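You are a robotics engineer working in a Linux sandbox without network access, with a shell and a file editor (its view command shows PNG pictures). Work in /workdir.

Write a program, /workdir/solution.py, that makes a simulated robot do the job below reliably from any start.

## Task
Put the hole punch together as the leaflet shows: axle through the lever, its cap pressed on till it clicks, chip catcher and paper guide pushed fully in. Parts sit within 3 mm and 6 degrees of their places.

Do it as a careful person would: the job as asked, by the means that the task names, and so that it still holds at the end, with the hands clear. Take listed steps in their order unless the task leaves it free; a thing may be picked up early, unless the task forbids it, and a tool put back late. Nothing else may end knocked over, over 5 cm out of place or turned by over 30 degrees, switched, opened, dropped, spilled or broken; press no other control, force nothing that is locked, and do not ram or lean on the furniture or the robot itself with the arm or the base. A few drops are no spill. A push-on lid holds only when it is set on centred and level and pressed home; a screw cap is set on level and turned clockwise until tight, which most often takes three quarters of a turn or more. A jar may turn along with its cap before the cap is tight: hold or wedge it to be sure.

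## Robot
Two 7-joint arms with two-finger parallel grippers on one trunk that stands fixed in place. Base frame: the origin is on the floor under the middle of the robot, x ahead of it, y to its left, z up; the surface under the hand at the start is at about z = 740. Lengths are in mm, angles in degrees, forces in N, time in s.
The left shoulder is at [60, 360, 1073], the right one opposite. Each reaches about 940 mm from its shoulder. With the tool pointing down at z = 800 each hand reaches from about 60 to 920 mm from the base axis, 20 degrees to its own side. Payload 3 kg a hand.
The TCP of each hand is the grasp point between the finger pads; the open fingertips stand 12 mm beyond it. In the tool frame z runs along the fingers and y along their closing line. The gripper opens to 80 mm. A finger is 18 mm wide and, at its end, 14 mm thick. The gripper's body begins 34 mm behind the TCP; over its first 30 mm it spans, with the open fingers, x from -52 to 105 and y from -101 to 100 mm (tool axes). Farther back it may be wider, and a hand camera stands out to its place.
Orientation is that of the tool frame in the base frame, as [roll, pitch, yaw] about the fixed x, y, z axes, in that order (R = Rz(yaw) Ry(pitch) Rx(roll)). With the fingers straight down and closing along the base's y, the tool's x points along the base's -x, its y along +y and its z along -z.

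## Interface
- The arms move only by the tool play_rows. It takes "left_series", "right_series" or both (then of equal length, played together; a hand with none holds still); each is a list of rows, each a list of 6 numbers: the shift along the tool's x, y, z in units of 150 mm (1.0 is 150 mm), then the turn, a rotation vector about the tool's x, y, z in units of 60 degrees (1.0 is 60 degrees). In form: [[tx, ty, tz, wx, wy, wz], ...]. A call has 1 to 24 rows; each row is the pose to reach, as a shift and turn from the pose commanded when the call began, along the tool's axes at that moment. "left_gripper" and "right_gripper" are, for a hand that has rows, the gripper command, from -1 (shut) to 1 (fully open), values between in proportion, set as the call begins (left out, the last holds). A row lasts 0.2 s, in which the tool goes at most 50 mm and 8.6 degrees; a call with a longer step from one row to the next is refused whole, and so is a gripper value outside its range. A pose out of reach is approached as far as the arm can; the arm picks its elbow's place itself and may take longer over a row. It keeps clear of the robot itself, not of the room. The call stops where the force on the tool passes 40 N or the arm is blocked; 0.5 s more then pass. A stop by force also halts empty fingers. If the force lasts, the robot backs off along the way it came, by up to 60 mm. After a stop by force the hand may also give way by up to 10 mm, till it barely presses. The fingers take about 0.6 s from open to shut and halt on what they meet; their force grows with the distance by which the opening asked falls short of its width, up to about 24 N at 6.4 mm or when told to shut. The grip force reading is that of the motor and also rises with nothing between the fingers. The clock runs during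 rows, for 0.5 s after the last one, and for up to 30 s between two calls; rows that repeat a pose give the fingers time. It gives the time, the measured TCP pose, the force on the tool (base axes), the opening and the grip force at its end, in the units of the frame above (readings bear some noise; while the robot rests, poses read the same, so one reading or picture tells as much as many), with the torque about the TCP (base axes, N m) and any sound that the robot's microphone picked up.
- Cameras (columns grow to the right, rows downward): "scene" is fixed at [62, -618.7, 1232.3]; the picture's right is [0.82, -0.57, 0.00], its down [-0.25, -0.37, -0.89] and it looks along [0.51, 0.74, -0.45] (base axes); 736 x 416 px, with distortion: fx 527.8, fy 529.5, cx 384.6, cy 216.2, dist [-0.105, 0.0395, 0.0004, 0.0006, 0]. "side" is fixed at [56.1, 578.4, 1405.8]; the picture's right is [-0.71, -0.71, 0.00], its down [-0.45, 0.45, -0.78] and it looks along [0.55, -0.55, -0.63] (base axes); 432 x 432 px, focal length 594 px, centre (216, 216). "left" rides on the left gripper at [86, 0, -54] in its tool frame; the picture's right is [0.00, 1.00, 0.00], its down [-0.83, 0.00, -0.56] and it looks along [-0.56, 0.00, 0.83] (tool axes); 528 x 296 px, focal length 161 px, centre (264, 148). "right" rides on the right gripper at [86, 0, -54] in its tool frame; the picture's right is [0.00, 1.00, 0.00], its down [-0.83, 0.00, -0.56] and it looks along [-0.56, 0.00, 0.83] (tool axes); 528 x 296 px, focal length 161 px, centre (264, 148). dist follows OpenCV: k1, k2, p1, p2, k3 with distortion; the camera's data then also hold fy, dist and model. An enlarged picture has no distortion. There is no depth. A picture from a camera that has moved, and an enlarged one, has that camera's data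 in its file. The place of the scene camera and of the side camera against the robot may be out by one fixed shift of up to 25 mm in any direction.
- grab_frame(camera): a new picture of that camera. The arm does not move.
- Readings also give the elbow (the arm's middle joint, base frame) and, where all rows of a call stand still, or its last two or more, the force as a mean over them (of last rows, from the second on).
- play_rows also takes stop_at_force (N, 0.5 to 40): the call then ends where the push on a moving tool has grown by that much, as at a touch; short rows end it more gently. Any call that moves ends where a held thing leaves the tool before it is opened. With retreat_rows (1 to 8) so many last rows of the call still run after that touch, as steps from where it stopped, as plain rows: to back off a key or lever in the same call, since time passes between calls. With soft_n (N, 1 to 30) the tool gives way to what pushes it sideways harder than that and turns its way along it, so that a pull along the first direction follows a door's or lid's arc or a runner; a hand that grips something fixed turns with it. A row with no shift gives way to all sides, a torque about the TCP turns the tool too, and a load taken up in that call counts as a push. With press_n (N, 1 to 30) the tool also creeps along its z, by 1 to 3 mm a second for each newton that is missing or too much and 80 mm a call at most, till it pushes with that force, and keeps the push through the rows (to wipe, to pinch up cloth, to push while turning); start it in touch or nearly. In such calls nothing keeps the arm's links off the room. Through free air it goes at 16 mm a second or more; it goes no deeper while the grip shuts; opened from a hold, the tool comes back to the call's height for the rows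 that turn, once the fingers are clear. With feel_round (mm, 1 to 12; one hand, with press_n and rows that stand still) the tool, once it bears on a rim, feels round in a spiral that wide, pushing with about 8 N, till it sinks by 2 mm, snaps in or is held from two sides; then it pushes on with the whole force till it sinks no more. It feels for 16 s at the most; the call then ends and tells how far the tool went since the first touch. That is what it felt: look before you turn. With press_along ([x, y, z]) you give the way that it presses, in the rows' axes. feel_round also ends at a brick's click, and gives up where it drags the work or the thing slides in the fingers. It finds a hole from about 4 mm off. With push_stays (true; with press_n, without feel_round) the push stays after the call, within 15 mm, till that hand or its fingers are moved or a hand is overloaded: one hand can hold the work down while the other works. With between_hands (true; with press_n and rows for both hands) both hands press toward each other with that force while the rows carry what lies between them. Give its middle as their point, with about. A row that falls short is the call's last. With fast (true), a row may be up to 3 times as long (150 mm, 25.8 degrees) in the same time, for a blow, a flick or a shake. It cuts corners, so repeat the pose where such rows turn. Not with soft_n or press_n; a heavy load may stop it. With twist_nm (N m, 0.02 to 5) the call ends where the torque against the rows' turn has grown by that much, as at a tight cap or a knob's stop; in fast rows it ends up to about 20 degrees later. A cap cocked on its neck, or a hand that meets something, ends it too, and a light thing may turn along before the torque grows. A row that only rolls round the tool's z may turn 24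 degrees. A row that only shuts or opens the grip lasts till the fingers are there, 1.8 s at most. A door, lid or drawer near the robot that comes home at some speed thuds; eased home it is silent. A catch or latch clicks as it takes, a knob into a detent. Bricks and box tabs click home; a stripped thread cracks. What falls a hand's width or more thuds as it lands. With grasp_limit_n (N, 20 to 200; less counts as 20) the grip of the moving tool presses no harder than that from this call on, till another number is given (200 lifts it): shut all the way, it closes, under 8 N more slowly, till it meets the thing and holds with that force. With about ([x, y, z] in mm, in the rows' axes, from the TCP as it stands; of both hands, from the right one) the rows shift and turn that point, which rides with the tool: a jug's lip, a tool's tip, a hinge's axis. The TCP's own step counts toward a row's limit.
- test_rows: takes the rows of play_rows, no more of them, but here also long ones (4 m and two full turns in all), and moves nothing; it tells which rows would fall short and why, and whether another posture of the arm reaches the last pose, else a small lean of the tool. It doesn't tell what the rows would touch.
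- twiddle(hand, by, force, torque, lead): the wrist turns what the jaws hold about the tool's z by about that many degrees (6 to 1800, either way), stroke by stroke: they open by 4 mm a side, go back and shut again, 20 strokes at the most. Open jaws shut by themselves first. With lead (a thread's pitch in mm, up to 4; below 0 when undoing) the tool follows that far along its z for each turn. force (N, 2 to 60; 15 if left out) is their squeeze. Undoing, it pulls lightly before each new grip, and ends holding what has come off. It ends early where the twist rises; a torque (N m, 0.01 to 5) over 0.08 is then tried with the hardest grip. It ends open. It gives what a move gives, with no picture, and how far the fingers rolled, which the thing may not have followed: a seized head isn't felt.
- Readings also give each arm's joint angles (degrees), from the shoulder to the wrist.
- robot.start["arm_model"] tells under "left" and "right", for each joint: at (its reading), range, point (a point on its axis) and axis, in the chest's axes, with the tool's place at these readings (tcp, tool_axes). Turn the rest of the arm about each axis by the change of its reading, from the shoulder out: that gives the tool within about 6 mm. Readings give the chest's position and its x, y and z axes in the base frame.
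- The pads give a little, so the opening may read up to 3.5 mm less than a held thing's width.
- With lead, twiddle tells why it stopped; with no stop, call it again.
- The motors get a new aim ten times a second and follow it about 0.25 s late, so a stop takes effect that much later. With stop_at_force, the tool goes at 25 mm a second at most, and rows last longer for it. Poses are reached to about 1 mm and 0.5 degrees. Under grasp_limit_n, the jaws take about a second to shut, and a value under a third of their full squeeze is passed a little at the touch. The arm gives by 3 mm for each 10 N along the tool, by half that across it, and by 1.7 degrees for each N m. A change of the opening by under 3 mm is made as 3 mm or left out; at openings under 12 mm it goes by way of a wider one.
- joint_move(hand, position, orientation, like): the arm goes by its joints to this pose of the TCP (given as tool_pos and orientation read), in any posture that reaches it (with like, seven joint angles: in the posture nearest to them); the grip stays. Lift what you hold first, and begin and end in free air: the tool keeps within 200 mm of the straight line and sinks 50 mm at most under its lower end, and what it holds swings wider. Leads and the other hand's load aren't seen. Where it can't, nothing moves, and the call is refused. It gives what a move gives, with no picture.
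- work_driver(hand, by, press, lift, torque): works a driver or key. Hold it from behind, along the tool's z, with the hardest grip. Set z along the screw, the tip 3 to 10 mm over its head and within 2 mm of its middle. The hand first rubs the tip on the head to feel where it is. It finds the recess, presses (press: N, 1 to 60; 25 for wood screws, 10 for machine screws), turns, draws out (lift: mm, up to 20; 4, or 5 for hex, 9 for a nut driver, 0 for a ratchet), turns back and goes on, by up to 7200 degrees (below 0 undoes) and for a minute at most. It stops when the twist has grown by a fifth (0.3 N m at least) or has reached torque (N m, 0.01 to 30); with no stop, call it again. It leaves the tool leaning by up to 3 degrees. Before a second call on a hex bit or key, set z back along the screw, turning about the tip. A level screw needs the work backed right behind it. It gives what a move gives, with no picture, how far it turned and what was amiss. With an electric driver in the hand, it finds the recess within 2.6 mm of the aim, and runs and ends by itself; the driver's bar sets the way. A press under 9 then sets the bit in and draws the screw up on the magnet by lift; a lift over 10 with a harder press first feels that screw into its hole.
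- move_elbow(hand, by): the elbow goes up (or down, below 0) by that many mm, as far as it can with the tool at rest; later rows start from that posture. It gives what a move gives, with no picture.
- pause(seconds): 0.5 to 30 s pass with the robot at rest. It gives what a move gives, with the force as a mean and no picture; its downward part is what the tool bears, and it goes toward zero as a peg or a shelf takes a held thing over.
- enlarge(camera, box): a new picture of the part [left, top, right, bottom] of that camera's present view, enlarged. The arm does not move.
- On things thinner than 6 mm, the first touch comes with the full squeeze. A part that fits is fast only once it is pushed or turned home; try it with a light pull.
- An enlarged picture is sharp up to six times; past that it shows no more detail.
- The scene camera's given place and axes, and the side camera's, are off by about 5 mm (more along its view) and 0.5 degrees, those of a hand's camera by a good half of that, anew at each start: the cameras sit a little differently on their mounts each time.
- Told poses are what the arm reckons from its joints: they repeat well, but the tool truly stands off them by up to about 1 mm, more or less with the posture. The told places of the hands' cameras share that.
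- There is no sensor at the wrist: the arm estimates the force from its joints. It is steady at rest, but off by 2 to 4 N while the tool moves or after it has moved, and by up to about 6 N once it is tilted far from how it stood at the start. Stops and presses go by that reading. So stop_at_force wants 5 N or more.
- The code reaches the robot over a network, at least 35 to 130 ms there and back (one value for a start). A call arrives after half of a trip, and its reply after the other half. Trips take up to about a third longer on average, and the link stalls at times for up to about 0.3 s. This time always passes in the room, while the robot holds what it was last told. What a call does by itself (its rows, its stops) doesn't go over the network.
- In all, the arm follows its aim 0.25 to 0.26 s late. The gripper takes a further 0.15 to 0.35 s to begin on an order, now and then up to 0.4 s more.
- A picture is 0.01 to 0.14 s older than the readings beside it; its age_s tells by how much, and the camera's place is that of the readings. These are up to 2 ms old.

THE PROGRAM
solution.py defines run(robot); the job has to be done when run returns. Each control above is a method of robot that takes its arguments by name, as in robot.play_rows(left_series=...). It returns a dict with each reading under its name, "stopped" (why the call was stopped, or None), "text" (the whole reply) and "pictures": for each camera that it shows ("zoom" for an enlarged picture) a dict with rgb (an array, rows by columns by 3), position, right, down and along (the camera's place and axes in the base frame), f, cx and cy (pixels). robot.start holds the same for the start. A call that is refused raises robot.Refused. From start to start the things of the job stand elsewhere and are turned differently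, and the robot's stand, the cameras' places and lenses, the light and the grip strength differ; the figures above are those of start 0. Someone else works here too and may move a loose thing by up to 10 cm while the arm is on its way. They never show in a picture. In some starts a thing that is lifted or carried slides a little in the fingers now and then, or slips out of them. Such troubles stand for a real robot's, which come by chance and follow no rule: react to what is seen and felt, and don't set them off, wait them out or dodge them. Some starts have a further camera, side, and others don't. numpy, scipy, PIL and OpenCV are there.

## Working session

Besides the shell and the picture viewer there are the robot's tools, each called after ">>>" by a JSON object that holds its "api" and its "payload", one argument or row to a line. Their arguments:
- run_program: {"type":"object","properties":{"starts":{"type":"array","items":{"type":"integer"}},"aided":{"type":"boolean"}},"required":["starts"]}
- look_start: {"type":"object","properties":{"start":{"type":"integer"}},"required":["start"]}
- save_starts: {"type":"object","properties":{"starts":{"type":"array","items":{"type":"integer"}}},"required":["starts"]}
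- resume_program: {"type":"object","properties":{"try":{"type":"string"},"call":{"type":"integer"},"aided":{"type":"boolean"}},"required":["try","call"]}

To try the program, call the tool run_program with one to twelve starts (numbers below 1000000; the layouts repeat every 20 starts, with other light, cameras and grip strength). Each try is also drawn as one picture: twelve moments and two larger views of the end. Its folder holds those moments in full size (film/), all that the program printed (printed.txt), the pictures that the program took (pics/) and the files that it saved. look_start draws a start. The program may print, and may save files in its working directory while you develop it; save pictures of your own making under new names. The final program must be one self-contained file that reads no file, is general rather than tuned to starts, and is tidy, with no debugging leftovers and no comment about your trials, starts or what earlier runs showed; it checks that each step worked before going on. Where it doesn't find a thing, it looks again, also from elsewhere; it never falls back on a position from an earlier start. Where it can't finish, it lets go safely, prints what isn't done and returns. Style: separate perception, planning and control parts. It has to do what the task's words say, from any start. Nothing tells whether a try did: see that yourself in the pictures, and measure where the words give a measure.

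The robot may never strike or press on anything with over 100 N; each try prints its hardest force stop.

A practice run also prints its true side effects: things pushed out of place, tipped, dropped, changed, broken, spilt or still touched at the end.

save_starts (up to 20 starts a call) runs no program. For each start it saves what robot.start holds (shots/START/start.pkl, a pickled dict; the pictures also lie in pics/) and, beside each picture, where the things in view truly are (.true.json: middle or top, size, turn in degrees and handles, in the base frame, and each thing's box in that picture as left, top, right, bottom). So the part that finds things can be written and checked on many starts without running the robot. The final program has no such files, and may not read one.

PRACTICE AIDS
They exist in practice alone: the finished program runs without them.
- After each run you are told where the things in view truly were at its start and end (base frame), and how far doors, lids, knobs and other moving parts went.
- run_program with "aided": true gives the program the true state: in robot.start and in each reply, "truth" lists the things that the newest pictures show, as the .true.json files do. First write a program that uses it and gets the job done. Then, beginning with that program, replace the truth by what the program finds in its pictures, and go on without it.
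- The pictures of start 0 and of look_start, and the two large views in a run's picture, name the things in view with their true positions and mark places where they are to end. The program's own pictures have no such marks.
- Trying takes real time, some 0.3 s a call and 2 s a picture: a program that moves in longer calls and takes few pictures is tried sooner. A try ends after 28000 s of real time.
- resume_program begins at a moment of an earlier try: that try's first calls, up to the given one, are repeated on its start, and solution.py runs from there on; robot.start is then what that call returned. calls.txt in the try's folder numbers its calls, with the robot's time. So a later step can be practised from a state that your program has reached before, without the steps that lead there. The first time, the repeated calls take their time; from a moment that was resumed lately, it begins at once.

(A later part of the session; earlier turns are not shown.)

```bash
cd /workdir/dev; cat tf; ./tf 024_start123 | cut -c1-230 | tail -60
```

```text
#!/bin/bash
# tf RUN [from] [to] : filtered trace
grep -v "face\|slid\|share \|reach left\|'by': 300\|   angles\|  elbow\|mount" /workdir/runs/$1*/trace.txt | awk -F'[[|]' -v a=${2:-0} -v b=${3:-99999} '$2+0>=a && $2+0<=b || $2==""' | sed 's/  */ /g; s/\[ /[/g; s/ \]/]/g' | cut -c1-${W:-190}
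[618|1464] search_at [410.44 -194.52 747.89] []
[623|1475] search_at [410.74 -374.52 747.89] []
[628|1486] search_at [410.14 -14.52 747.89] []
[636|1504] search_at [769.84 166.08 747.89] []
[642|1520] search_at [589.84 165.78 747.89] []
[647|1530] search_at [409.84 165.48 747.89] []
[652|1542] search_at [769.54 346.08 747.89] []
[657|1556] search_at [589.54 345.78 747.89] []
[662|1567] search_at [409.54 345.48 747.89] []
[662|1567] SETBACK no catcher is to be found
[681|1600] survey [732.08 -13.85 747.89 0. 0. 0.28] guide[553 253 754] 0.38
[704|1653] survey [732.06 -13.77 747.89 0. 0. 0.31] guide[552 252 754] 0.40
[709|1676] SETBACK the catcher is not on its seat
[714|1686] search_at [752.01 -108.7 747.89] []
[719|1697] search_at [841.56 -38.12 747.89] []
[724|1710] search_at [706.46 -23.99 768.89] []
[730|1723] search_at [706.33 -3.99 768.89] []
[735|1735] search_at [841.23 11.88 747.89] []
[740|1743] search_at [750.79 81.3 747.89] []
[748|1764] search_at [770.44 -193.92 747.89] []
[754|1777] search_at [770.74 -373.92 747.89] []
[759|1787] search_at [590.44 -194.22 747.89] []
[764|1798] search_at [590.74 -374.22 747.89] []
[769|1809] search_at [770.14 -13.92 747.89] [(array([843.72, -132.47, 762.82]), np.float64(0.3), 60)]
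[780|1838] search_at [590.14 -14.22 747.89] []
[785|1848] search_at [410.44 -194.52 747.89] []
[790|1860] search_at [410.74 -374.52 747.89] []
[795|1871] search_at [410.14 -14.52 747.89] []
[803|1889] search_at [769.84 166.08 747.89] []
[809|1904] search_at [589.84 165.78 747.89] []
[814|1913] search_at [409.84 165.48 747.89] []
[819|1924] search_at [769.54 346.08 747.89] []
[824|1935] search_at [589.54 345.78 747.89] []
[829|1946] search_at [409.54 345.48 747.89] []
[829|1946] SETBACK no catcher is to be found
[848|1980] survey [732.39 -13.93 747.89 0. 0. 0.28] guide[553 252 754] 0.41
[871|2032] survey [731.99 -13.75 747.89 0. 0. 0.23] guide[553 253 754] 0.39
[876|2054] SETBACK the catcher is not on its seat
[881|2063] search_at [752.18 -108.59 747.89] []
[886|2075] search_at [706.36 -24.02 768.89] []
[891|2088] search_at [841.5 -37.72 747.89] []
[898|2107] search_at [706.17 -4.02 768.89] []
[903|2119] search_at [841.02 12.27 747.89] []
[909|2128] search_at [750.35 81.41 747.89] []
[917|2147] search_at [770.44 -193.92 747.89] []
[923|2160] search_at [770.74 -373.92 747.89] []
[928|2170] search_at [590.44 -194.22 747.89] []
[933|2179] search_at [590.74 -374.22 747.89] []
[938|2187] search_at [770.14 -13.92 747.89] []
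[943|2195] search_at [590.14 -14.22 747.89] []
[948|2203] search_at [410.44 -194.52 747.89] []
[953|2212] search_at [410.74 -374.52 747.89] []
[958|2221] search_at [410.14 -14.52 747.89] []
[965|2236] search_at [769.84 166.08 747.89] []
[971|2248] search_at [589.84 165.78 747.89] []
[976|2257] search_at [409.84 165.48 747.89] []
[981|2267] search_at [769.54 346.08 747.89] []
[986|2278] search_at [589.54 345.78 747.89] []
[991|2288] search_at [409.54 345.48 747.89] []
[991|2288] SETBACK no catcher is to be found
```

View /workdir/runs/024_start123/film.png

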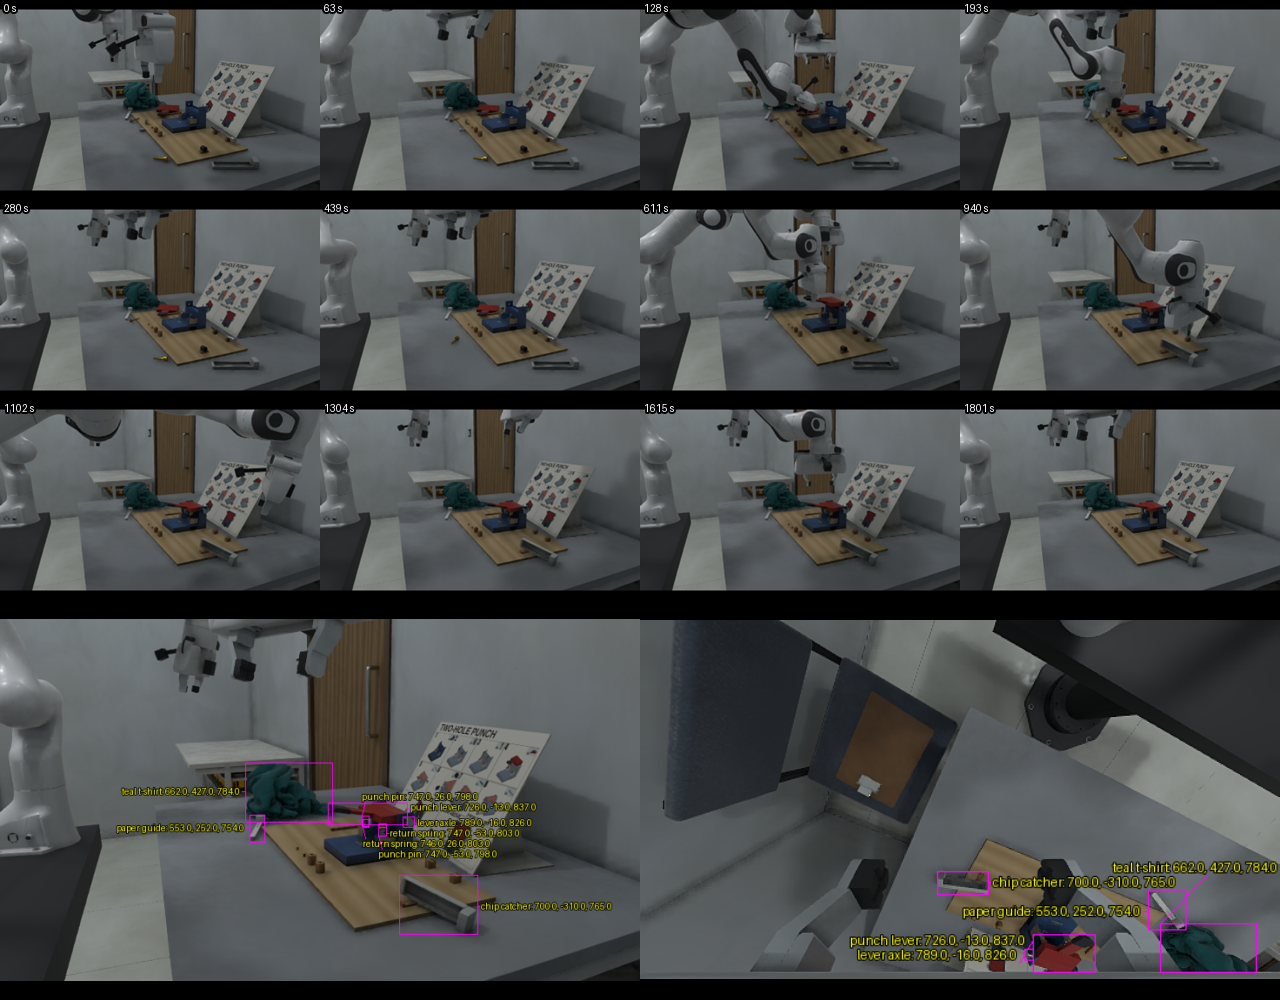

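```bash
cd /workdir/dev; W=170 ./tf 024_start123 0 560 | grep -v "search_at\|  call\|   text"; ls ../runs/024_start123/ | tail -32 | tr '\n' ' '
```

```text
[0|0] cwd /workdir/runs/024_start123 [490.5, 214.4, 1024.9]
[38|108] survey [730.39 -14.57 747.89 0. 0. 0.02] lever[734 196 760] 0.56 catcher[718 -375 753] 0.40 guide[553 253 754] 0.42 axle[803 -191 766] 0.35 pin[537 -251 746] 0.5
[45|149] plan spring right 3.3 [548 14 756] lean23@-1 yaw-1 -> [737 28 810] lean68@-18 yaw162 g[18. 0. 9.] short 0
[55|168] shut right 12.8 30.8
[65|206] measure dframe [-1.11 -0.8 -0.74 -0.12 -0.01 0.] dload [-0.13 -0.01 -0.17 0.01 -0.32 -0.] part [15.27 41.34 64.57 0.01 -0.01 1.] 0.42
[70|212] measure dframe [-0.12 0.08 -0.01 -0.03 -0.01 0.] dload [-0. -0. -0. -0. -0. -0.] part [14.95 40.04 52.49 0. 0. 1.] 0.37
[76|221] measure dframe [-0.1 0.09 0.11 -0.02 -0.01 0.] dload [-0. -0. -0. -0. -0. -0.] part [15.23 40.22 45.83 -0. 0. 1.] 0.35
[90|259] plan spring left 0.6 [594 74 766] lean11@126 yaw-54 -> [744 -55 810] lean11@-0 yaw180 g[18. 0. 0.] short 0
[97|272] shut left 13.6 30.7
[103|296] MISS right [2.69 -0.09 -0.39 0.19 0. 0.39] [-0.9 -2.9 0.4] q[14 51 -2 50 14 83 -109] d[-7 5 -2] gap 23
[106|305] measure dframe [-0.55 0.49 0.44 -0.05 0.07 -0.07] dload [-0.04 -0. 0.04 -0. -0.15 -0.] part [15.28 -40.63 64.5 0. -0. 1.] 0.31
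[113|315] measure dframe [-0.09 -0.09 -0.01 -0. 0. 0.06] dload [0. 0. 0. 0. -0. 0.] part [15.25 -39.85 52.6 0. -0. 1.] 0.30
[121|323] measure dframe [-0.13 0.06 -0.02 -0.01 -0.01 -0.04] dload [-0. 0. 0. -0. 0. -0.] part [14.92 -39.63 44.81 0. -0. 1.] 0.30
[123|328] NOROUTE left [744 -55 852] lean11@-0 yaw180 -> [430 440 1100] lean15@155 yaw-25 q[21 59 18 64 -27 51 -135] d[17 -18 8] gap 34
[137|370] plan pin left 0.3 [535 -248 754] lean0@-44 yaw-45 -> PINCH w5.8 g[21.44 -0. 8.94] STAGING
[140|381] MISS left [-0.59 1.51 2.22 -0.2 0.1 -0.2] [-3.4 0.1 -1.5] q[41 65 18 60 -20 58 15] d[20 -21 8] gap 123
[146|387] shut left 4.8 31.0
[157|415] plan pin right 2.7 [541 148 756] lean28@10 yaw10 -> [737 30 817] lean68@-36 yaw144 g[43.1 0. 8.] short 0
[166|432] shut right 14.8 31.2
[177|469] measure dframe [0.32 -0.64 -0.8 -0.09 0.07 0.04] dload [0. -0.01 -0.27 0.05 -1.55 0.08] part [13.46 41.3 82.4 0.02 -0.02 1.] 0.49
[183|477] measure dframe [0.02 0.18 -0.06 -0. 0. 0.02] dload [0. 0. -0. -0. 0. 0.] part [15.28 40.41 68.54 -0. -0.01 1.] 0.49
[191|489] measure dframe [0.16 -0.14 0.11 -0.01 -0.01 0.02] dload [-0. -0. -0. 0. -0. -0.] part [16.09 39.81 49.46 -0. 0. 1.] 0.53
[199|501] measure dframe [-0.24 0.03 0.11 -0.02 -0. -0.] dload [-0. -0. -0. 0. -0. -0.] part [14.52 39.77 26.86 -0. 0. 1.] 0.47
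[216|545] plan pin left 2.2 [514 -71 757] lean15@-134 yaw-134 -> [739 -60 819] lean68@36 yaw-144 g[45.1 0. 8.] short 0
[217|549] straighten right q[35 -30 -38 135 -23 85 -16] d[-39 -15 15] gap 644
[226|562] shut left 14.8 31.0
[237|594] measure dframe [-1.55 0.11 -0.53 0.02 0.04 -0.] dload [0.93 0.02 -1.37 0.01 0.01 0.08] part [15.74 -39.98 83.97 -0. 0. 1.] 0.49
[245|604] measure dframe [-0.01 0.1 -0.04 -0.01 0. -0.04] dload [-0. 0. 0. -0. 0. -0.] part [15.11 -39.77 69.37 0. -0. 1.] 0.47
[253|615] measure dframe [0.03 -0.02 0.05 -0.01 -0.01 -0.02] dload [-0. 0. -0. -0. -0. -0.] part [14.74 -39.65 49.13 -0. 0. 1.] 0.52
[261|624] measure dframe [0.16 0.05 -0.01 -0.01 -0.01 -0.01] dload [-0. 0. -0. -0. -0. -0.] part [14.61 -39.75 27. 0. -0. 1.] 0.49
[265|634] straighten left q[31 -28 -34 136 -21 83 -18] d[-36 -14 14] gap 536
[280|673] plan lever right 1.7 [700 153 764] lean12@53 yaw52 -> [671 -15 852] lean0@-0 yaw-0 g[115.22 0. 25.3] short 0
[289|690] shut right 37.6 31.3
[299|718] measure dframe [1.2 0.05 0.5 0.05 0.09 0.09] dload [1.02 -0.03 -1.02 0.04 0.73 0.11] part [54.2 -0.39 124.89 -1. 0.01 0.01] 0.45
[308|734] measure dframe [-0.23 -0.21 -0.06 -0. 0. -0.] dload [-0. 0. 0. -0. 0.03 -0.] part [57.01 0.75 113.4 -1. -0. -0.] 0.44
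[327|764] measure dframe [0.49 0.52 -0.3 -0.02 0.02 0.3] dload [0. -0. 0. -0. -0.11 0.01] part [56.28 -0.44 90.24 -1. -0. -0.] 0.39
[342|789] call right {'stop_at_force': 8} stopped: stopped in row 2 ( [] [674.9 -15.2 853.3] F [-1.9 -2.9 0.3] Fo [-1.7 -1.9 -0.3] w 37.6
[348|796] measure dframe [0.49 -0.13 0.15 0.01 0.01 -0.04] dload [0. -0. 0.01 -0. -0.05 -0.] part [56.38 -0.11 80.11 -1. 0. 0.] 0.39
[362|832] plan axle right 1.3 [804 -266 772] lean11@90 yaw90 -> [788 -90 834] lean11@90 yaw90 g[148.2 0. 7.] short 0
[371|848] shut right 16.8 31.3
[376|863] MISS left [2.06 0.26 2.05 -0.45 -0. 0.09] [-1.8 -1.7 1.2] q[42 26 -3 100 -29 36 61] d[-1 1 0] gap 65
[381|876] measure dframe [-0.36 1.48 0.23 0.04 0.11 0.13] dload [0.08 0.08 -0.38 2.4 0.68 -0.14] part [57.98 -79.13 77.37 -0.01 -1. 0.01] 0.37
[390|891] measure dframe [0.02 -0.19 -0.13 -0.02 0.02 -0.07] dload [-0. 0. -0. -0. -0.01 -0.] part [57.06 -65.63 78.38 0. -1. 0.] 0.38
[397|902] measure dframe [0.05 -0.22 0.04 -0.01 -0. -0.03] dload [0. 0. -0. -0. -0.01 -0.01] part [56.66 -44.98 78.99 0. -1. 0.] 0.32
[406|935] touch left [787 62 833] lean30@-89 yaw-90 [-3.4 -3.3 -0.3] q[-5 63 34 71 -2 44 -78] d[22 -27 12] gap 196
[407|946] call right {'stop_at_force': 17} stopped: None [] [786.9 -95.9 832.8] F [1.9 -2.6 -0.8] Fo [-1. -0.9 1.2] w 16.8
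[408|961] call right {'stop_at_force': 18} stopped: stopped in row 23 [] [788.1 -90.1 833.2] F [2.2 -3.7 0.4] Fo [-0.6 -1.2 1.5] w 16.8
[422|1008] plan cap right 0.6 [678 -270 769] lean0@90 yaw90 -> [520 -4 757] lean0@90 yaw90 g[8.4 0. 8.] STAGING
[430|1025] shut right 16.8 31.1
[443|1060] plan cap left 0.9 [520 -1 754] lean0@-90 yaw-90 -> [786 61 831] lean0@-89 yaw-89 g[12.4 0. 5.] short 0
[451|1074] shut left 16.8 31.1
[461|1099] measure dframe [0.56 -1.53 0.37 -0.05 0.14 0.03] dload [0.68 0.03 -1.11 -0.01 0.12 -0.] part [56.16 92.72 79.04 0. 1. 0.] 0.29
[465|1106] shut right 0.0 24.5
[467|1112] touch right [790 -105 833] lean30@91 yaw91 [-0.4 -2.5 -0.1] q[-5 60 29 73 7 47 -86] d[17 -19 9] gap 103
[468|1114] call left {'stop_at_force': 17} stopped: None [] [786.5 65.7 829.5] F [-0.8 -0.3 1.1] Fo [-0.3 -2.4 0.] w 16.8
[469|1129] call left {'stop_at_force': 30} stopped: stopped in row 24 ['heard: snap'] [788.9 56.6 829.9] F [-2.4 0.5 1.5] Fo [0.6 -3. 1.4] w 16.4
[482|1173] plan catcher right 1.2 [770 -401 756] lean1@24 yaw155 -> [748 -129 768] lean0@90 yaw90 g[123. 0. 16.] short 45
[491|1189] shut right 30.4 31.2
[494|1196] call right {} stopped: stopped in row 8 ( [] [755.7 -279.2 807.2] F [-0.6 -2.2 0.8] Fo [-1.6 -1.2 0.3] w 0.0
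[494|1196] SETBACK a move was stopped: stopped in row 8 (right hand): the held thing left the tool; the commanded pose is now the measured one
[513|1232] survey [732.2 -13.84 747.89 0. 0. 0.25] guide[553 253 754] 0.42
[536|1283] survey [731.85 -13.74 747.89 0. 0. 0.21] guide[553 253 754] 0.41
[541|1303] SETBACK the catcher is not on its seat
v795_search.pkl v803_search.pkl v809_search.pkl v814_search.pkl v819_search.pkl v824_search.pkl v829_search.pkl v848_survey.pkl v853_examine.pkl v871_survey.pkl v876_examine.pkl v881_search.pkl v886_search.pkl v891_search.pkl v898_search.pkl v903_search.pkl v909_search.pkl v917_search.pkl v923_search.pkl v928_search.pkl v933_search.pkl v938_search.pkl v943_search.pkl v948_search.pkl v953_search.pkl v958_search.pkl v965_search.pkl v971_search.pkl v976_search.pkl v981_search.pkl v986_search.pkl v991_search.pkl 
```

```bash
cd /workdir/dev; W=200 ./tf 024_start126 | grep -v "   text"
```

```text
[0|0] cwd /workdir/runs/024_start126 [447.1, 328.9, 1014.4]
[38|112] survey [681.61 134.71 747.91 0. 0. -0.15] lever[713 336 770] 0.51 catcher[468 92 753] 0.46 guide[524 387 762] 0.45 axle[756 -43 766] 0.39 pin[546 -155 751] 0.51 pin[517 216 750] 0.46 cap[629 
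[45|158] plan spring right 0.7 [503 152 756] lean11@-0 yaw-0 -> [691 95 809] lean11@-0 yaw-0 g[16. 0. 6.] short 0
[54|176] shut right 13.7 38.8
[62|198] measure dframe [-1.1 0.55 1.08 -0.12 0.03 0.15] dload [1.45 -0. -1.38 -0.01 -0.1 0.] part [13.99 -41.24 63.62 0. 0. 1.] 0.26
[66|203] measure dframe [-0.13 -0.13 0.11 0.01 -0. -0.] dload [0. -0. -0. 0. -0. 0.] part [15.33 -39.87 52.62 0. 0. 1.] 0.27
[74|213] measure dframe [0.25 0.03 0.06 0.01 -0. 0.] dload [0. 0. -0. -0. -0. -0.] part [14.28 -39.85 45.87 0. -0. 1.] 0.33
[88|291] plan spring left 2.4 [792 128 754] lean0@-0 yaw-0 -> [578 15 762] lean0@180 yaw180 g[16. 0. 7.] STAGING
[96|320] shut left 12.5 37.9
[111|363] plan spring right 2.1 [580 15 764] lean22@179 yaw179 -> [687 178 809] lean67@-18 yaw162 g[4. 0. 9.] short 0
[119|373] shut right 12.5 37.7
[128|407] measure dframe [-1.71 -0.32 -0.65 -0.09 -0.01 0.01] dload [1.55 0.04 -1.55 -0.04 0.07 0.02] part [15.74 40.39 86.38 -0. 0. -1.] 0.49
[135|418] measure dframe [0.08 0.08 0.25 0.01 -0.01 -0.] dload [-0. 0. -0. -0. -0. -0.] part [15.16 39.82 72.82 -0. 0. -1.] 0.37
[135|418] NOT IN
[143|439] measure dframe [-0.14 0.2 -0.54 -0.04 -0.07 0.06] dload [-0. 0. -0.03 -0. -0.03 0.] part [15.02 39.86 84.9 0. -0. -1.] 0.49
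[149|448] measure dframe [-0.06 -0.29 -0.04 0.02 -0.02 0.01] dload [0. 0. 0. -0. -0. 0.] part [14.93 40.31 72.39 0. -0. -1.] 0.46
[149|448] NOT IN
[157|470] measure dframe [-0.04 -0.2 -0.67 -0.1 0. -0.07] dload [0.05 0. -0.03 -0. 0.02 0.] part [15.38 40.04 85.36 -0. 0. -1.] 0.48
[165|481] measure dframe [-0. 0.04 0.28 0. -0. 0.] dload [-0. -0. -0. -0. -0. -0.] part [14.28 40.41 72.38 -0.01 -0. -1.] 0.38
[165|481] NOT IN
[165|481] SETBACK the spring does not go in
[192|568] survey [681.78 134.46 747.91 0. 0. -0.13] lever[712 336 770] 0.57 catcher[468 90 753] 0.38 guide[524 387 762] 0.43 axle[756 -43 766] 0.40 pin[462 165 745] 0.53 pin[547 -159 750] 0.48 cap[629
[205|620] plan spring right 3.8 [569 12 764] lean23@45 yaw45 -> [686 177 809] lean67@-18 yaw162 g[4. 0. 9.] short 0
[214|635] shut right 12.5 37.7
[225|674] measure dframe [-0.2 1.14 -0.64 -0.09 -0.01 -0.04] dload [0.11 0. -1.04 -0. 0.1 0.] part [14.51 38.8 85.66 0. -0. -1.] 0.44
[233|685] measure dframe [0.26 -0.3 0.12 0. -0.01 0.04] dload [0. -0. 0. 0. 0. 0.] part [14.71 40.3 72.6 -0. -0. -1.] 0.29
[233|685] NOT IN
[241|706] measure dframe [-0.23 0.38 -0.27 -0.06 -0.03 -0.04] dload [0.1 0. 0.1 -0.01 0.06 0.] part [15.27 39.52 85.22 0. 0.01 -1.] 0.42
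[249|717] measure dframe [0.02 -0.07 0. 0.02 -0.03 0.04] dload [0. 0. 0. -0. 0. 0.] part [15. 39.94 72.61 0. -0. -1.] 0.44
[249|717] NOT IN
[258|744] measure dframe [-0.04 -0.15 -0.62 -0.06 -0. 0.02] dload [0.08 0. 0.09 -0. 0.03 0.] part [14.73 39.98 85.92 0.01 0.01 -1.] 0.41
[266|753] measure dframe [0.09 0.14 0.22 0.02 -0.02 0.06] dload [0. 0. 0. -0. -0. 0.] part [14.92 40.91 72.6 0. -0. -1.] 0.45
[266|753] NOT IN
[266|753] SETBACK the spring does not go in
[271|772] call right {'stop_at_force': 6} stopped: stopped in row 8 ( [] [574.8 18.2 764.2] F [-1.8 -0.5 0.6] Fo [1.5 2.2 2.2] w 12.5
[293|827] survey [681.62 134.57 747.91 0. 0. -0.13] lever[712 336 770] 0.57 catcher[468 92 753] 0.40 guide[524 387 762] 0.45 axle[756 -43 766] 0.40 pin[462 165 745] 0.52 pin[547 -158 750] 0.47 cap[629
[306|886] plan spring right 3.9 [567 10 764] lean22@45 yaw45 -> [686 177 809] lean68@-18 yaw162 g[16. 0. 9.] short 0
[315|902] shut right 12.5 38.2
[326|942] measure dframe [-0.18 1. -0.6 -0.1 -0. -0.03] dload [-1.42 0. -0.24 -0. -0.31 0.] part [15.13 39.3 64.22 0. -0. 1.] 0.45
[334|953] measure dframe [-0.07 0.18 0.01 0. -0.01 0.03] dload [-0. 0. -0. -0. -0. 0.] part [15.1 39.68 52.62 0. 0. 1.] 0.29
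[342|966] measure dframe [0.23 -0.12 0.2 0.01 -0.01 0.01] dload [-0. -0. -0. 0. -0. 0.] part [14.68 39.39 45.05 -0. 0.01 1.] 0.32
[346|976] straighten right q[31 -28 -34 136 -22 84 -18] d[-36 -14 14] gap 679
[358|1012] plan pin left 1.0 [442 159 757] lean12@165 yaw-15 -> PINCH w18.2 g[44.93 -0.59 8.54] STAGING
[366|1030] shut left 16.3 37.6
[373|1046] MISS left [0.16 -0.55 -2.44 -0.35 0.1 0.19] [0.2 1. 1.7] q[-10 -23 2 136 -8 80 -31] d[0 0 0] gap 529
[377|1059] plan pin right 1.6 [566 -151 764] lean24@-161 yaw-161 -> [689 176 821] lean45@-18 yaw162 g[47.1 0. 6.] short 0
[387|1077] shut right 14.8 38.2
[395|1101] measure dframe [-0.32 1.67 -0.04 -0.04 0.01 -0.07] dload [-0.32 -0.01 -1.35 0.1 0.15 0.09] part [14.18 38.35 81.57 -0. 0.01 1.] 0.50
[403|1113] measure dframe [-0.24 -0.07 -0.07 0. -0.01 -0.09] dload [0. 0. 0. -0. 0.01 -0.] part [15.62 39.83 69.02 -0. -0. 1.] 0.52
[407|1120] measure dframe [0.08 -0.08 0.05 0.01 -0. -0.02] dload [0. 0. 0. -0. -0. 0.] part [15.13 39.93 49.27 -0. -0. 1.] 0.54
[411|1126] measure dframe [0.21 -0.12 0.06 0. -0. -0.02] dload [0. -0. 0. 0. 0. -0.] part [15.11 40.27 26.6 -0. -0. 1.] 0.54
[427|1170] plan pin left 2.7 [561 8 764] lean15@-2 yaw-2 -> [690 90 819] lean68@36 yaw-144 g[45.1 0. 7.] short 0
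[428|1175] straighten right q[42 -33 -43 135 -27 86 -13] d[-45 -19 19] gap 644
[437|1188] shut left 14.4 38.1
[447|1225] measure dframe [-2.24 0.24 -0.58 -0.02 -0.07 -0.01] dload [1.66 0.04 -2.04 0.02 -0.87 0.15] part [15.35 -40.95 83.88 0.01 0. 1.] 0.51
[451|1231] measure dframe [0.17 0.18 0.33 -0.01 0. 0.01] dload [-0. 0. -0. -0. -0. -0.] part [15.27 -40.26 68.93 -0. 0. 1.] 0.50
[459|1243] measure dframe [-0.05 -0.15 -0.05 -0.01 0.02 0.05] dload [0. 0. -0. -0. 0. 0.] part [15.15 -40.03 48.67 -0. 0. 1.] 0.48
[467|1256] measure dframe [0.38 0.1 -0.12 0.01 0.02 -0.06] dload [-0. 0. -0. -0. -0. 0.] part [15.1 -40.23 27.02 -0. 0. 1.] 0.48
[481|1294] plan lever left 0.5 [711 339 773] lean0@99 yaw-90 -> [672 135 839] lean0@-0 yaw-0 g[66.22 0. 11.6] short 0
[484|1301] SETBACK the lever is no longer there
[503|1346] survey [681.54 134.39 747.91 0. 0. -0.12] lever[655 342 770] 0.52 catcher[468 91 753] 0.47 guide[524 387 762] 0.44 axle[756 -43 766] 0.40 cap[629 -119 762] 0.47
[522|1410] plan lever left 0.5 [653 347 772] lean0@3 yaw-82 -> [672 135 839] lean0@-0 yaw-0 g[66.22 0. 11.6] short 0
[530|1424] shut left 33.8 37.3
[543|1460] measure dframe [0.42 -0.36 1.01 0.05 0.08 -0.06] dload [-0.22 0. -0.25 0.06 -0.21 -0.38] part [55.82 1.24 126.29 -1. -0.01 -0.01] 0.50
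[552|1475] measure dframe [0.04 -0.01 -0.01 -0.01 0.01 -0.03] dload [0. 0. 0. -0. 0.03 0.] part [56.96 0.07 112.58 -1. 0. 0.] 0.51
[571|1511] measure dframe [0.36 0.68 -0.26 -0.01 -0. 0.26] dload [0.01 0. -0.01 -0.01 -0.1 0.01] part [56.22 -0.38 90.46 -1. 0.01 0.] 0.45
[584|1535] call left {'stop_at_force': 8} stopped: stopped in row 2 ( [] [674.8 136. 841.9] F [-0.6 2.8 -1.6] Fo [-1.1 1.3 1.7] w 33.8
[584|1535] NOT IN
[595|1568] measure dframe [1.17 0.13 0.86 0.03 0.13 -0.57] dload [0. -0.07 0.1 -0.08 -0.44 0.43] part [55.3 0.43 124.12 -1. -0.01 -0.01] 0.51
[604|1582] measure dframe [0.26 0.23 0.11 -0.01 0. -0.05] dload [0. -0. 0. -0. 0.03 -0.] part [56.57 -0.33 113.2 -1. 0. -0.] 0.52
[625|1617] measure dframe [0.08 0.46 -0.27 -0.01 -0. 0.26] dload [0.01 0. 0.01 -0.01 -0.09 0.] part [56.86 -0.35 90.69 -1. 0. -0.] 0.47
[643|1652] measure dframe [0.55 0.16 -0.09 -0.01 0.01 -0.05] dload [0.01 0. 0. -0. -0.14 0.] part [56.59 -0.43 79.8 -1. -0. -0.] 0.45
[653|1682] MISS left [0.29 -1.81 2.04 0. -0.1 -0.39] [1.4 0.8 0.6] q[-4 -24 -4 137 -10 79 -29] d[-6 -2 2] gap 513
[658|1698] plan axle right 1.3 [755 -116 773] lean11@90 yaw90 -> [739 60 834] lean11@89 yaw89 g[148.2 0. 7.] short 0
[667|1713] shut right 17.1 38.1
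[677|1737] measure dframe [-0.6 2.49 0.79 0.06 0.04 0.1] dload [-0.55 -0.04 0.02 -0.04 0.36 -0.41] part [56.99 -80.12 77.43 0. -1. 0.01] 0.29
[686|1751] measure dframe [-0.2 -0.26 0.12 -0.01 0.01 -0.06] dload [0. -0. 0. 0. -0.01 0.] part [56.53 -65.24 79.51 0.01 -1. -0.01] 0.36
[695|1766] measure dframe [-0.1 0.08 0.1 -0.01 -0. 0.] dload [0. -0. 0. 0. -0. 0.01] part [57.16 -44.79 78.8 -0. -1. 0.] 0.32
[703|1818] touch left [740 213 834] lean30@-90 yaw-91 [1.1 2.3 2.5] q[-4 44 13 94 30 45 -108] d[2 -2 1] gap 194
[704|1831] call right {'stop_at_force': 17} stopped: None [] [738.1 55.7 834.] F [-0.9 -1. -0.2] Fo [0.4 1.8 2.2] w 16.7
[705|1846] call right {'stop_at_force': 18} stopped: stopped in row 21 [] [740.7 61.5 834.] F [-2.2 -0.3 0.6] Fo [0.3 2.9 2.8] w 17.1
[719|1879] touch left [740 212 835] lean20@-91 yaw-90 [0.8 1.3 2.6] q[-1 43 12 94 17 43 -95] d[5 -5 3] gap 574
[720|1880] shut right 0.0 29.6
[721|1884] MISS right [1.7 1.22 2.14 -0.06 0.3 0.11] [-1.6 1.1 1.] q[13 58 21 70 0 45 -67] d[12 -14 7] gap 102
[724|1887] touch right [741 45 835] lean20@90 yaw90 [-1.2 0.8 0.] q[14 60 22 68 0 46 -66] d[12 -14 7] gap 92
[725|1888] call right {'stop_at_force': 17} stopped: None [] [741.6 44.5 835.6] F [-1.7 1.1 0.4] Fo [1. 1. 2.4] w 0.0
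[726|1901] call right {'stop_at_force': 18} stopped: stopped in row 21 [] [741.4 48.8 835.7] F [-2.1 -2.3 -0.9] Fo [1.5 2.7 1.8] w 0.0
[729|1910] MISS left [0.07 2.56 1.36 0.07 -0.2 0.48] [1. 1.4 2.1] q[-9 -23 0 137 -8 79 -32] d[-1 0 0] gap 408
[739|1934] touch left [740 212 836] lean20@-90 yaw-90 [1.1 2. 2.5] q[-2 43 13 94 17 42 -95] d[5 -5 3] gap 572
[740|1935] shut right 0.0 30.1
[744|1942] touch right [741 45 836] lean20@90 yaw90 [-1.3 0.7 -1.2] q[12 60 24 68 -4 46 -65] d[15 -17 8] gap 92
[745|1943] call right {'stop_at_force': 17} stopped: None [] [740.5 45.2 835.2] F [-1.6 0.5 -0.2] Fo [0.2 1. 1.2] w 0.0
[746|1956] call right {'stop_at_force': 18} stopped: stopped in row 20 [] [741.7 48.7 834.8] F [0.1 -1.8 0.] Fo [0. 1.8 2.6] w 0.0
[759|1987] touch left [741 213 836] lean20@-91 yaw-90 [0.8 1.8 1.8] q[-2 43 12 94 17 43 -95] d[5 -5 3] gap 569
[760|1989] shut right 0.0 29.1
[764|1996] touch right [741 45 836] lean20@90 yaw90 [-1.3 0.4 0.4] q[10 61 27 68 -6 46 -64] d[18 -21 10] gap 91
[765|1996] call right {'stop_at_force': 17} stopped: None [] [741. 45.3 836.] F [-1.1 0.3 0.5] Fo [0.9 1.3 1.6] w 0.0
[766|2009] call right {'stop_at_force': 18} stopped: stopped in row 21 [] [742.5 48.7 835.4] F [-2.5 -2.4 0.6] Fo [1.1 2.5 1.4] w 0.0
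[773|2030] SETBACK the axle does not go home
```

```bash
cd /workdir/dev; sed -i 's/slid\\|share \\|/slid\\|\]   share \\|/' tf; cat tf; grep -h "examine \(axle\|cap\|catcher\|guide\)" ../runs/024_start*/trace.txt ../runs/023_start*/trace.txt | sed 's/  */ /g' | cut -c1-130; ls ../runs/024_start126 | grep "^[dv]7"| tr '\n' ' '; cat show.py
```

```text
#!/bin/bash
# tf RUN [from] [to] : filtered trace
grep -v "face\|slid\|]   share \|reach left\|'by': 300\|   angles\|  elbow\|mount" /workdir/runs/$1*/trace.txt | awk -F'[[|]' -v a=${2:-0} -v b=${3:-99999} '$2+0>=a && $2+0<=b || $2==""' | sed 's/  */ /g; s/\[ /[/g; s/ \]/]/g' | cut -c1-${W:-190}
[441|1077] examine axle short 1.2 share 0.38 [1.21 0. 0. 0. 0. 0. ]
[485|1206] examine cap short 0.1 share 0.45 [ 0.08 0. -0. 0. 0. 0. ]
[546|1375] examine catcher short 19.7 share 0.37 [19.71 0. 0. 0. 0. 0. ]
[573|1448] examine catcher short 0.3 share 0.34 [0.29 0. 0. 0. 0. 0. ]
[661|1813] examine guide short -0.7 share 0.50 [-0.71 0. 0. 0. 0. 0. ]
[416|986] examine axle short 1.7 share 0.34 [1.74 0. 0. 0. 0. 0. ]
[477|1156] examine cap short 0.1 share 0.48 [0.13 0. 0. 0. 0. 0. ]
[518|1253] examine cap short 0.1 share 0.47 [ 0.11 -0. 0. 0. 0. 0. ]
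[541|1303] examine catcher short 0.0 share 0.00 [63.89 0.74 0.24 -0.14 0.34 -0.31]
[686|1622] examine cap short 0.1 share 0.46 [0.09 0. 0. 0. 0. 0. ]
[709|1676] examine catcher short 0.0 share 0.00 [ 5.05 -1.15 -0.12 -0.79 -0.02 1. ]
[853|2001] examine cap short 0.1 share 0.45 [0.12 0. 0. 0. 0. 0. ]
[876|2054] examine catcher short 0.0 share 0.00 [ 6.68 -0.4 0.61 -0.75 0.84 0.63]
[713|1867] examine axle short 2.1 share 0.34 [2.11 0. 0. 0. 0. 0. ]
[733|1922] examine axle short 2.1 share 0.32 [ 2.1 -0. -0. 0. 0. 0. ]
[753|1975] examine axle short 2.1 share 0.29 [ 2.15 -0. 0. 0. 0. 0. ]
[773|2030] examine axle short 2.1 share 0.29 [2.11 0. 0. 0. 0. 0. ]
[441|1113] examine axle short 1.8 share 0.40 [1.82 0. 0. 0. 0. 0. ]
[463|1204] examine axle short 1.0 share 0.39 [ 1. 0. -0. 0. 0. 0.]
[508|1333] examine cap short -0.0 share 0.39 [-0.03 -0. 0. 0. 0. 0. ]
[575|1501] examine catcher short 44.9 share 0.40 [44.87 -0. -0. 0. 0. 0. ]
[596|1572] examine catcher short 0.3 share 0.44 [ 0.35 0. -0. 0. 0. 0. ]
[627|1640] examine catcher short 0.1 share 0.43 [0.09 0. 0. 0. 0. 0. ]
[653|1695] examine guide short 0.0 share 0.00 [-5.97 0.25 -0.27 -0.14 -0.32 -0.36]
[792|1949] examine catcher short 0.0 share 0.36 [0.04 0. 0. 0. 0. 0. ]
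[824|2018] examine guide short 0.0 share 0.00 [-5.61 -0.15 -0.22 0.15 -0.29 0.17]
[392|953] examine axle short 2.1 share 0.38 [2.12 0. 0. 0. 0. 0. ]
[413|1023] examine axle short 0.5 share 0.41 [ 0.49 -0. 0. 0. 0. 0. ]
[455|1136] examine cap short 0.2 share 0.44 [0.18 0. 0. 0. 0. 0. ]
[515|1340] examine cap short 0.1 share 0.45 [0.08 0. 0. 0. 0. 0. ]
[550|1431] examine cap short 0.1 share 0.44 [0.09 0. 0. 0. 0. 0. ]
[634|1635] examine catcher short 44.6 share 0.39 [44.62 0. -0. 0. 0. 0. ]
[657|1713] examine catcher short 0.6 share 0.40 [0.57 0. 0. 0. 0. 0. ]
[723|1941] examine guide short -0.4 share 0.47 [-0.36 -0. 0. 0. 0. 0. ]
[454|1059] examine axle short 0.9 share 0.41 [ 0.91 -0. 0. 0. 0. 0. ]
[499|1179] examine cap short 0.1 share 0.43 [0.05 0. 0. 0. 0. 0. ]
[563|1345] examine catcher short 22.7 share 0.40 [22.68 0. 0. 0. 0. 0. ]
[589|1433] examine catcher short 0.2 share 0.42 [ 0.17 -0. 0. 0. 0. 0. ]
[653|1614] examine guide short -1.1 share 0.49 [-1.1 0. -0. 0. 0. 0. ]
[512|1240] examine axle short 0.0 share 0.01 [108.1 0.11 0.34 -0. 0.33 -0.22]
[700|1664] examine axle short 0.0 share 0.01 [111.94 0.46 -0.2 -0. -0.15 -0.33]
[897|2117] examine axle short 0.0 share 0.03 [107.94 0.3 0.17 -0. 0.16 -0.15]
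[396|971] examine axle short 0.1 share 0.41 [0.09 0. 0. 0. 0. 0. ]
[449|1119] examine cap short 0.1 share 0.45 [0.07 0. 0. 0. 0. 0. ]
[539|1362] examine catcher short 22.6 share 0.40 [22.59 -0. 0. 0. 0. 0. ]
[564|1450] examine catcher short 0.3 share 0.35 [0.33 0. 0. 0. 0. 0. ]
[638|1720] examine guide short -0.8 share 0.48 [-0.83 0. -0. 0. 0. 0. ]
d713_axle.jpg d733_axle.jpg d753_axle.jpg d773_axle.jpg v713_examine.pkl v733_examine.pkl v753_examine.pkl v773_examine.pkl import sys,glob,cv2,numpy as np
run=sorted(glob.glob('/workdir/runs/'+sys.argv[1]+'*'))[-1]
fs=[f for p in sys.argv[2:] for f in sorted(glob.glob(run+'/d'+p+'*.jpg'))]
tiles=[]
for f in fs:
    im=cv2.imread(f)
    for y in range(0,im.shape[0],296):
        for x in range(0,im.shape[1],528):
            t=im[y:y+296,x:x+528].copy()
            if t.mean()>2:
                cv2.putText(t,f.split('/')[-1][:-4],(3,14),0,0.5,(0,255,255),1);tiles.append(t)
cols=3 if len(tiles)>4 else 2
tiles+=[0*tiles[0]]*(-len(tiles)%cols)
cv2.imwrite('/tmp/m.png',np.vstack([np.hstack(tiles[i:i+cols]) for i in range(0,len(tiles),cols)]));print(len(tiles))
```

```bash
cd /workdir/dev; W=175 ./tf 024_start134 | grep -v "   text\|search_at\|measure d\|  shut\|MISS\|straighten" | head -90
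```

```text
[0|0] cwd /workdir/runs/024_start134 [565.6, 404.2, 1045.7]
[38|113] survey [630.46 135.67 748.42 0. 0. 0.11] lever[661 339 770] 0.43 catcher[562 -226 753] 0.44 guide[486 416 762] 0.44 axle[703 -42 766] 0.39 pin[584 -87 756] 0.46 pin[4
[45|149] inspect spring True [547.57 285.69 758.42] axis [0. 0. 1.] share 0.45
[45|157] plan spring right 0.6 [548 286 766] lean11@72 yaw72 -> [646 96 811] lean11@18 yaw18 g[18. 0. 0.] short 0
[50|176] SETBACK the arm does not get there
[69|230] survey [630.6 135.47 748.42 0. 0. 0.12] lever[659 337 770] 0.59 catcher[562 -226 753] 0.41 guide[486 416 762] 0.39 axle[703 -41 766] 0.37 pin[584 -87 756] 0.46 pin[49
[76|265] inspect spring True [547.64 285.57 758.42] axis [0. 0. 1.] share 0.44
[76|275] plan spring right 0.6 [548 286 766] lean11@36 yaw-144 -> [646 95 811] lean11@18 yaw-162 g[18. 0. 0.] short 0
[86|297] shut right 12.9 38.0
[113|358] examine spring short 0.0 share 0.40 [0. 0. 0. 0. 0. 0.]
[119|374] inspect spring True [515.12 207.17 758.42] axis [0. 0. 1.] share 0.44
[119|378] plan spring right 0.6 [515 207 766] lean11@-36 yaw144 -> [645 177 811] lean11@-0 yaw180 g[18. 0. 0.] short 0
[130|398] shut right 12.9 38.3
[161|471] examine spring short 0.0 share 0.40 [0. 0. 0. 0. 0. 0.]
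[169|494] inspect pin True [585.39 -86.53 754.44] axis [-0.97 -0.19 0.12] share 0.51
[169|501] plan pin right 1.2 [560 -89 766] lean0@167 yaw165 -> PINCH w17.5 g[50.78 -3.06 7.99] STAGING
[177|518] shut right 14.4 38.0
[191|554] inspect pin True [499.67 116.36 772.02] axis [0. 0. 1.] share 0.40
[191|556] plan pin right 1.0 [500 116 793] lean0@74 yaw36 -> [644 95 820] lean0@-45 yaw-18 g[45.1 0. 0.] short 0
[201|574] shut right 14.8 37.4
[236|638] examine pin short 0.0 share 0.47 [0. 0. 0. 0. 0. 0.]
[243|658] inspect pin True [528.54 12.97 754.3] axis [0.95 -0.27 0.13] share 0.50
[243|659] plan pin right 2.1 [548 7 764] lean15@164 yaw164 -> [639 179 820] lean68@-18 yaw162 g[45.1 0. 7.] short 0
[251|671] shut right 14.8 38.1
[294|753] examine pin short 0.0 share 0.40 [0. 0. 0. 0. 0. 0.]
[299|767] inspect lever True [659.64 337.45 769.74] axis [-0. 1. 0.01] share 0.38
[299|768] plan lever left 2.4 [660 393 793] lean0@127 yaw-90 -> [568 136 860] lean0@0 yaw0 g[119.47 0. 32.65] short 0
[307|779] shut left 37.6 38.3
[378|938] examine lever short 0.0 share 0.46 [0. 0. 0. 0. 0. 0.]
[385|957] inspect axle True [704.31 -41.02 765.77] axis [-0. -1. -0.] share 0.46
[385|958] plan axle right 1.6 [704 -116 773] lean11@90 yaw90 -> [688 60 835] lean11@90 yaw90 g[148.2 0. 7.] short 0
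[394|973] shut right 17.1 37.6
[430|1060] touch left [687 210 838] lean21@-90 yaw-90 [-0.7 -0.3 0.8] q[-21 40 33 108 0 35 -85] d[25 -26 16] gap 182
[431|1076] call right {'stop_at_force': 17} stopped: None [] [687.3 54.4 832.8] F [0.6 1.2 0.6] Fo [-0.7 -0.3 0.9] w 16.7
[432|1090] call right {'stop_at_force': 18} stopped: stopped in row 20 [] [688.3 59.3 832.7] F [-0.1 0.2 0.] Fo [-0.9 0.5 0.6] w 16.7
[441|1113] examine axle short 1.8 share 0.40 [1.82 0. 0. 0. 0. 0.]
[449|1137] touch left [687 210 838] lean20@-90 yaw-90 [0.3 3.1 0.8] q[-21 40 33 108 -1 35 -84] d[25 -26 17] gap 581
[450|1142] shut right 0.0 29.3
[454|1163] touch right [688 43 835] lean20@89 yaw90 [0.6 0.8 0.2] q[15 49 19 87 6 36 -68] d[9 -10 6] gap 91
[455|1166] call right {'stop_at_force': 17} stopped: None [] [687.5 42.5 835.] F [0.8 1.4 0.5] Fo [-0.8 2. 1.7] w 0.0
[456|1183] call right {'stop_at_force': 18} stopped: stopped in row 23 [] [688.9 46.6 834.5] F [-0.7 -1.4 -0.6] Fo [-1.4 2.1 1.3] w 0.0
[463|1204] examine axle short 1.0 share 0.39 [1. 0. -0. 0. 0. 0.]
[469|1221] inspect cap True [578.52 -119.33 761.73] axis [0.01 1. -0.01] share 0.39
[469|1223] plan cap left 1.2 [579 -116 770] lean0@-90 yaw-90 -> [687 210 835] lean0@-90 yaw-90 g[12.4 0. 8.] short 0
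[478|1240] shut left 16.7 38.3
[492|1272] shut right 0.0 29.6
[496|1283] touch right [689 46 834] lean30@91 yaw90 [0.5 -2. 0.1] q[6 52 29 89 10 32 -75] d[13 -17 10] gap 104
[497|1289] call left {'stop_at_force': 17} stopped: None [] [687.8 214.7 834.1] F [-1.3 1.2 0.2] Fo [0.5 -2.1 0.1] w 16.7
[498|1303] call left {'stop_at_force': 30} stopped: None ['heard: snap'] [688.7 207. 833.6] F [-4.2 28.5 5.2] Fo [-2.7 -29.6 1.] w 16.7
[508|1333] examine cap short -0.0 share 0.39 [-0.03 -0. 0. 0. 0. 0.]
[515|1352] inspect catcher True [563.42 -225.74 753.46] axis [0.16 0.99 -0.] share 0.38
[515|1353] plan catcher right 1.7 [572 -171 758] lean30@-100 yaw81 -> [648 35 770] lean30@92 yaw-88 g[121. 0. 17.] short 45
[523|1365] shut right 30.8 37.8
[563|1466] touch left [635 224 764] lean50@-88 yaw92 [-0.1 2.3 -0.1] q[-32 50 37 114 43 34 48] d[26 -23 11] gap 136
[564|1473] call right {'stop_at_force': 15} stopped: None [] [648.1 35.2 770.6] F [-0.2 0.3 0.3] Fo [-0.2 2.4 0.] w 30.8
[575|1501] examine catcher short 44.9 share 0.40 [44.87 -0. -0. 0. 0. 0.]
[582|1517] touch left [634 224 766] lean50@-88 yaw92 [0.4 2.4 0.8] q[-31 49 37 114 44 34 48] d[25 -22 11] gap 612
[583|1519] shut right 0.0 29.7
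[585|1524] touch right [649 9 773] lean30@92 yaw92 [-0.2 0.7 0.8] q[19 48 12 98 42 28 -102] d[-7 9 -5] gap 158
[586|1529] call right {'stop_at_force': 17} stopped: None [] [647.7 50.6 772.2] F [-0.1 1.2 1.6] Fo [-0.5 2. 0.2] w 0.0
[587|1545] call right {'stop_at_force': 27} stopped: stopped in row 23 [] [649. 56. 772.] F [-0.7 -2.4 0.8] Fo [-0.8 4.3 0.2] w 0.0
[596|1572] examine catcher short 0.3 share 0.44 [0.35 0. -0. 0. 0. 0.]
[603|1591] inspect guide True [485.86 413.19 761.55] axis [0.99 0.14 -0.] share 0.39
[603|1593] plan guide None
[603|1593] SETBACK the guide cannot be gripped
[622|1622] survey [630.44 147.16 748.42 0. 0. 1.45] 
[627|1640] examine catcher short 0.1 share 0.43 [0.09 0. 0. 0. 0. 0.]
[645|1666] survey [630.68 147.28 748.42 0. 0. 1.43] 
[653|1695] SETBACK the guide is not on its seat
[653|1695] examine guide short 0.0 share 0.00 [-5.97 0.25 -0.27 -0.14 -0.32 -0.36]
[767|1901] SETBACK no guide is to be found
[786|1928] survey [631.2 147.28 748.42 0. 0. 1.75] guide[486 416 762] 0.44
[792|1949] examine catcher short 0.0 share 0.36 [0.04 0. 0. 0. 0. 0.]
[799|1968] inspect guide False [484.91 415.12 759.29] axis [0.99 0.11 0.09] share 0.23
[817|1993] survey [630.35 145.61 748.42 0. 0. 1.7] 
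[824|2018] SETBACK the guide is not on its seat
[824|2018] examine guide short 0.0 share 0.00 [-5.61 -0.15 -0.22 0.15 -0.29 0.17]
[938|2213] SETBACK no guide is to be found
```

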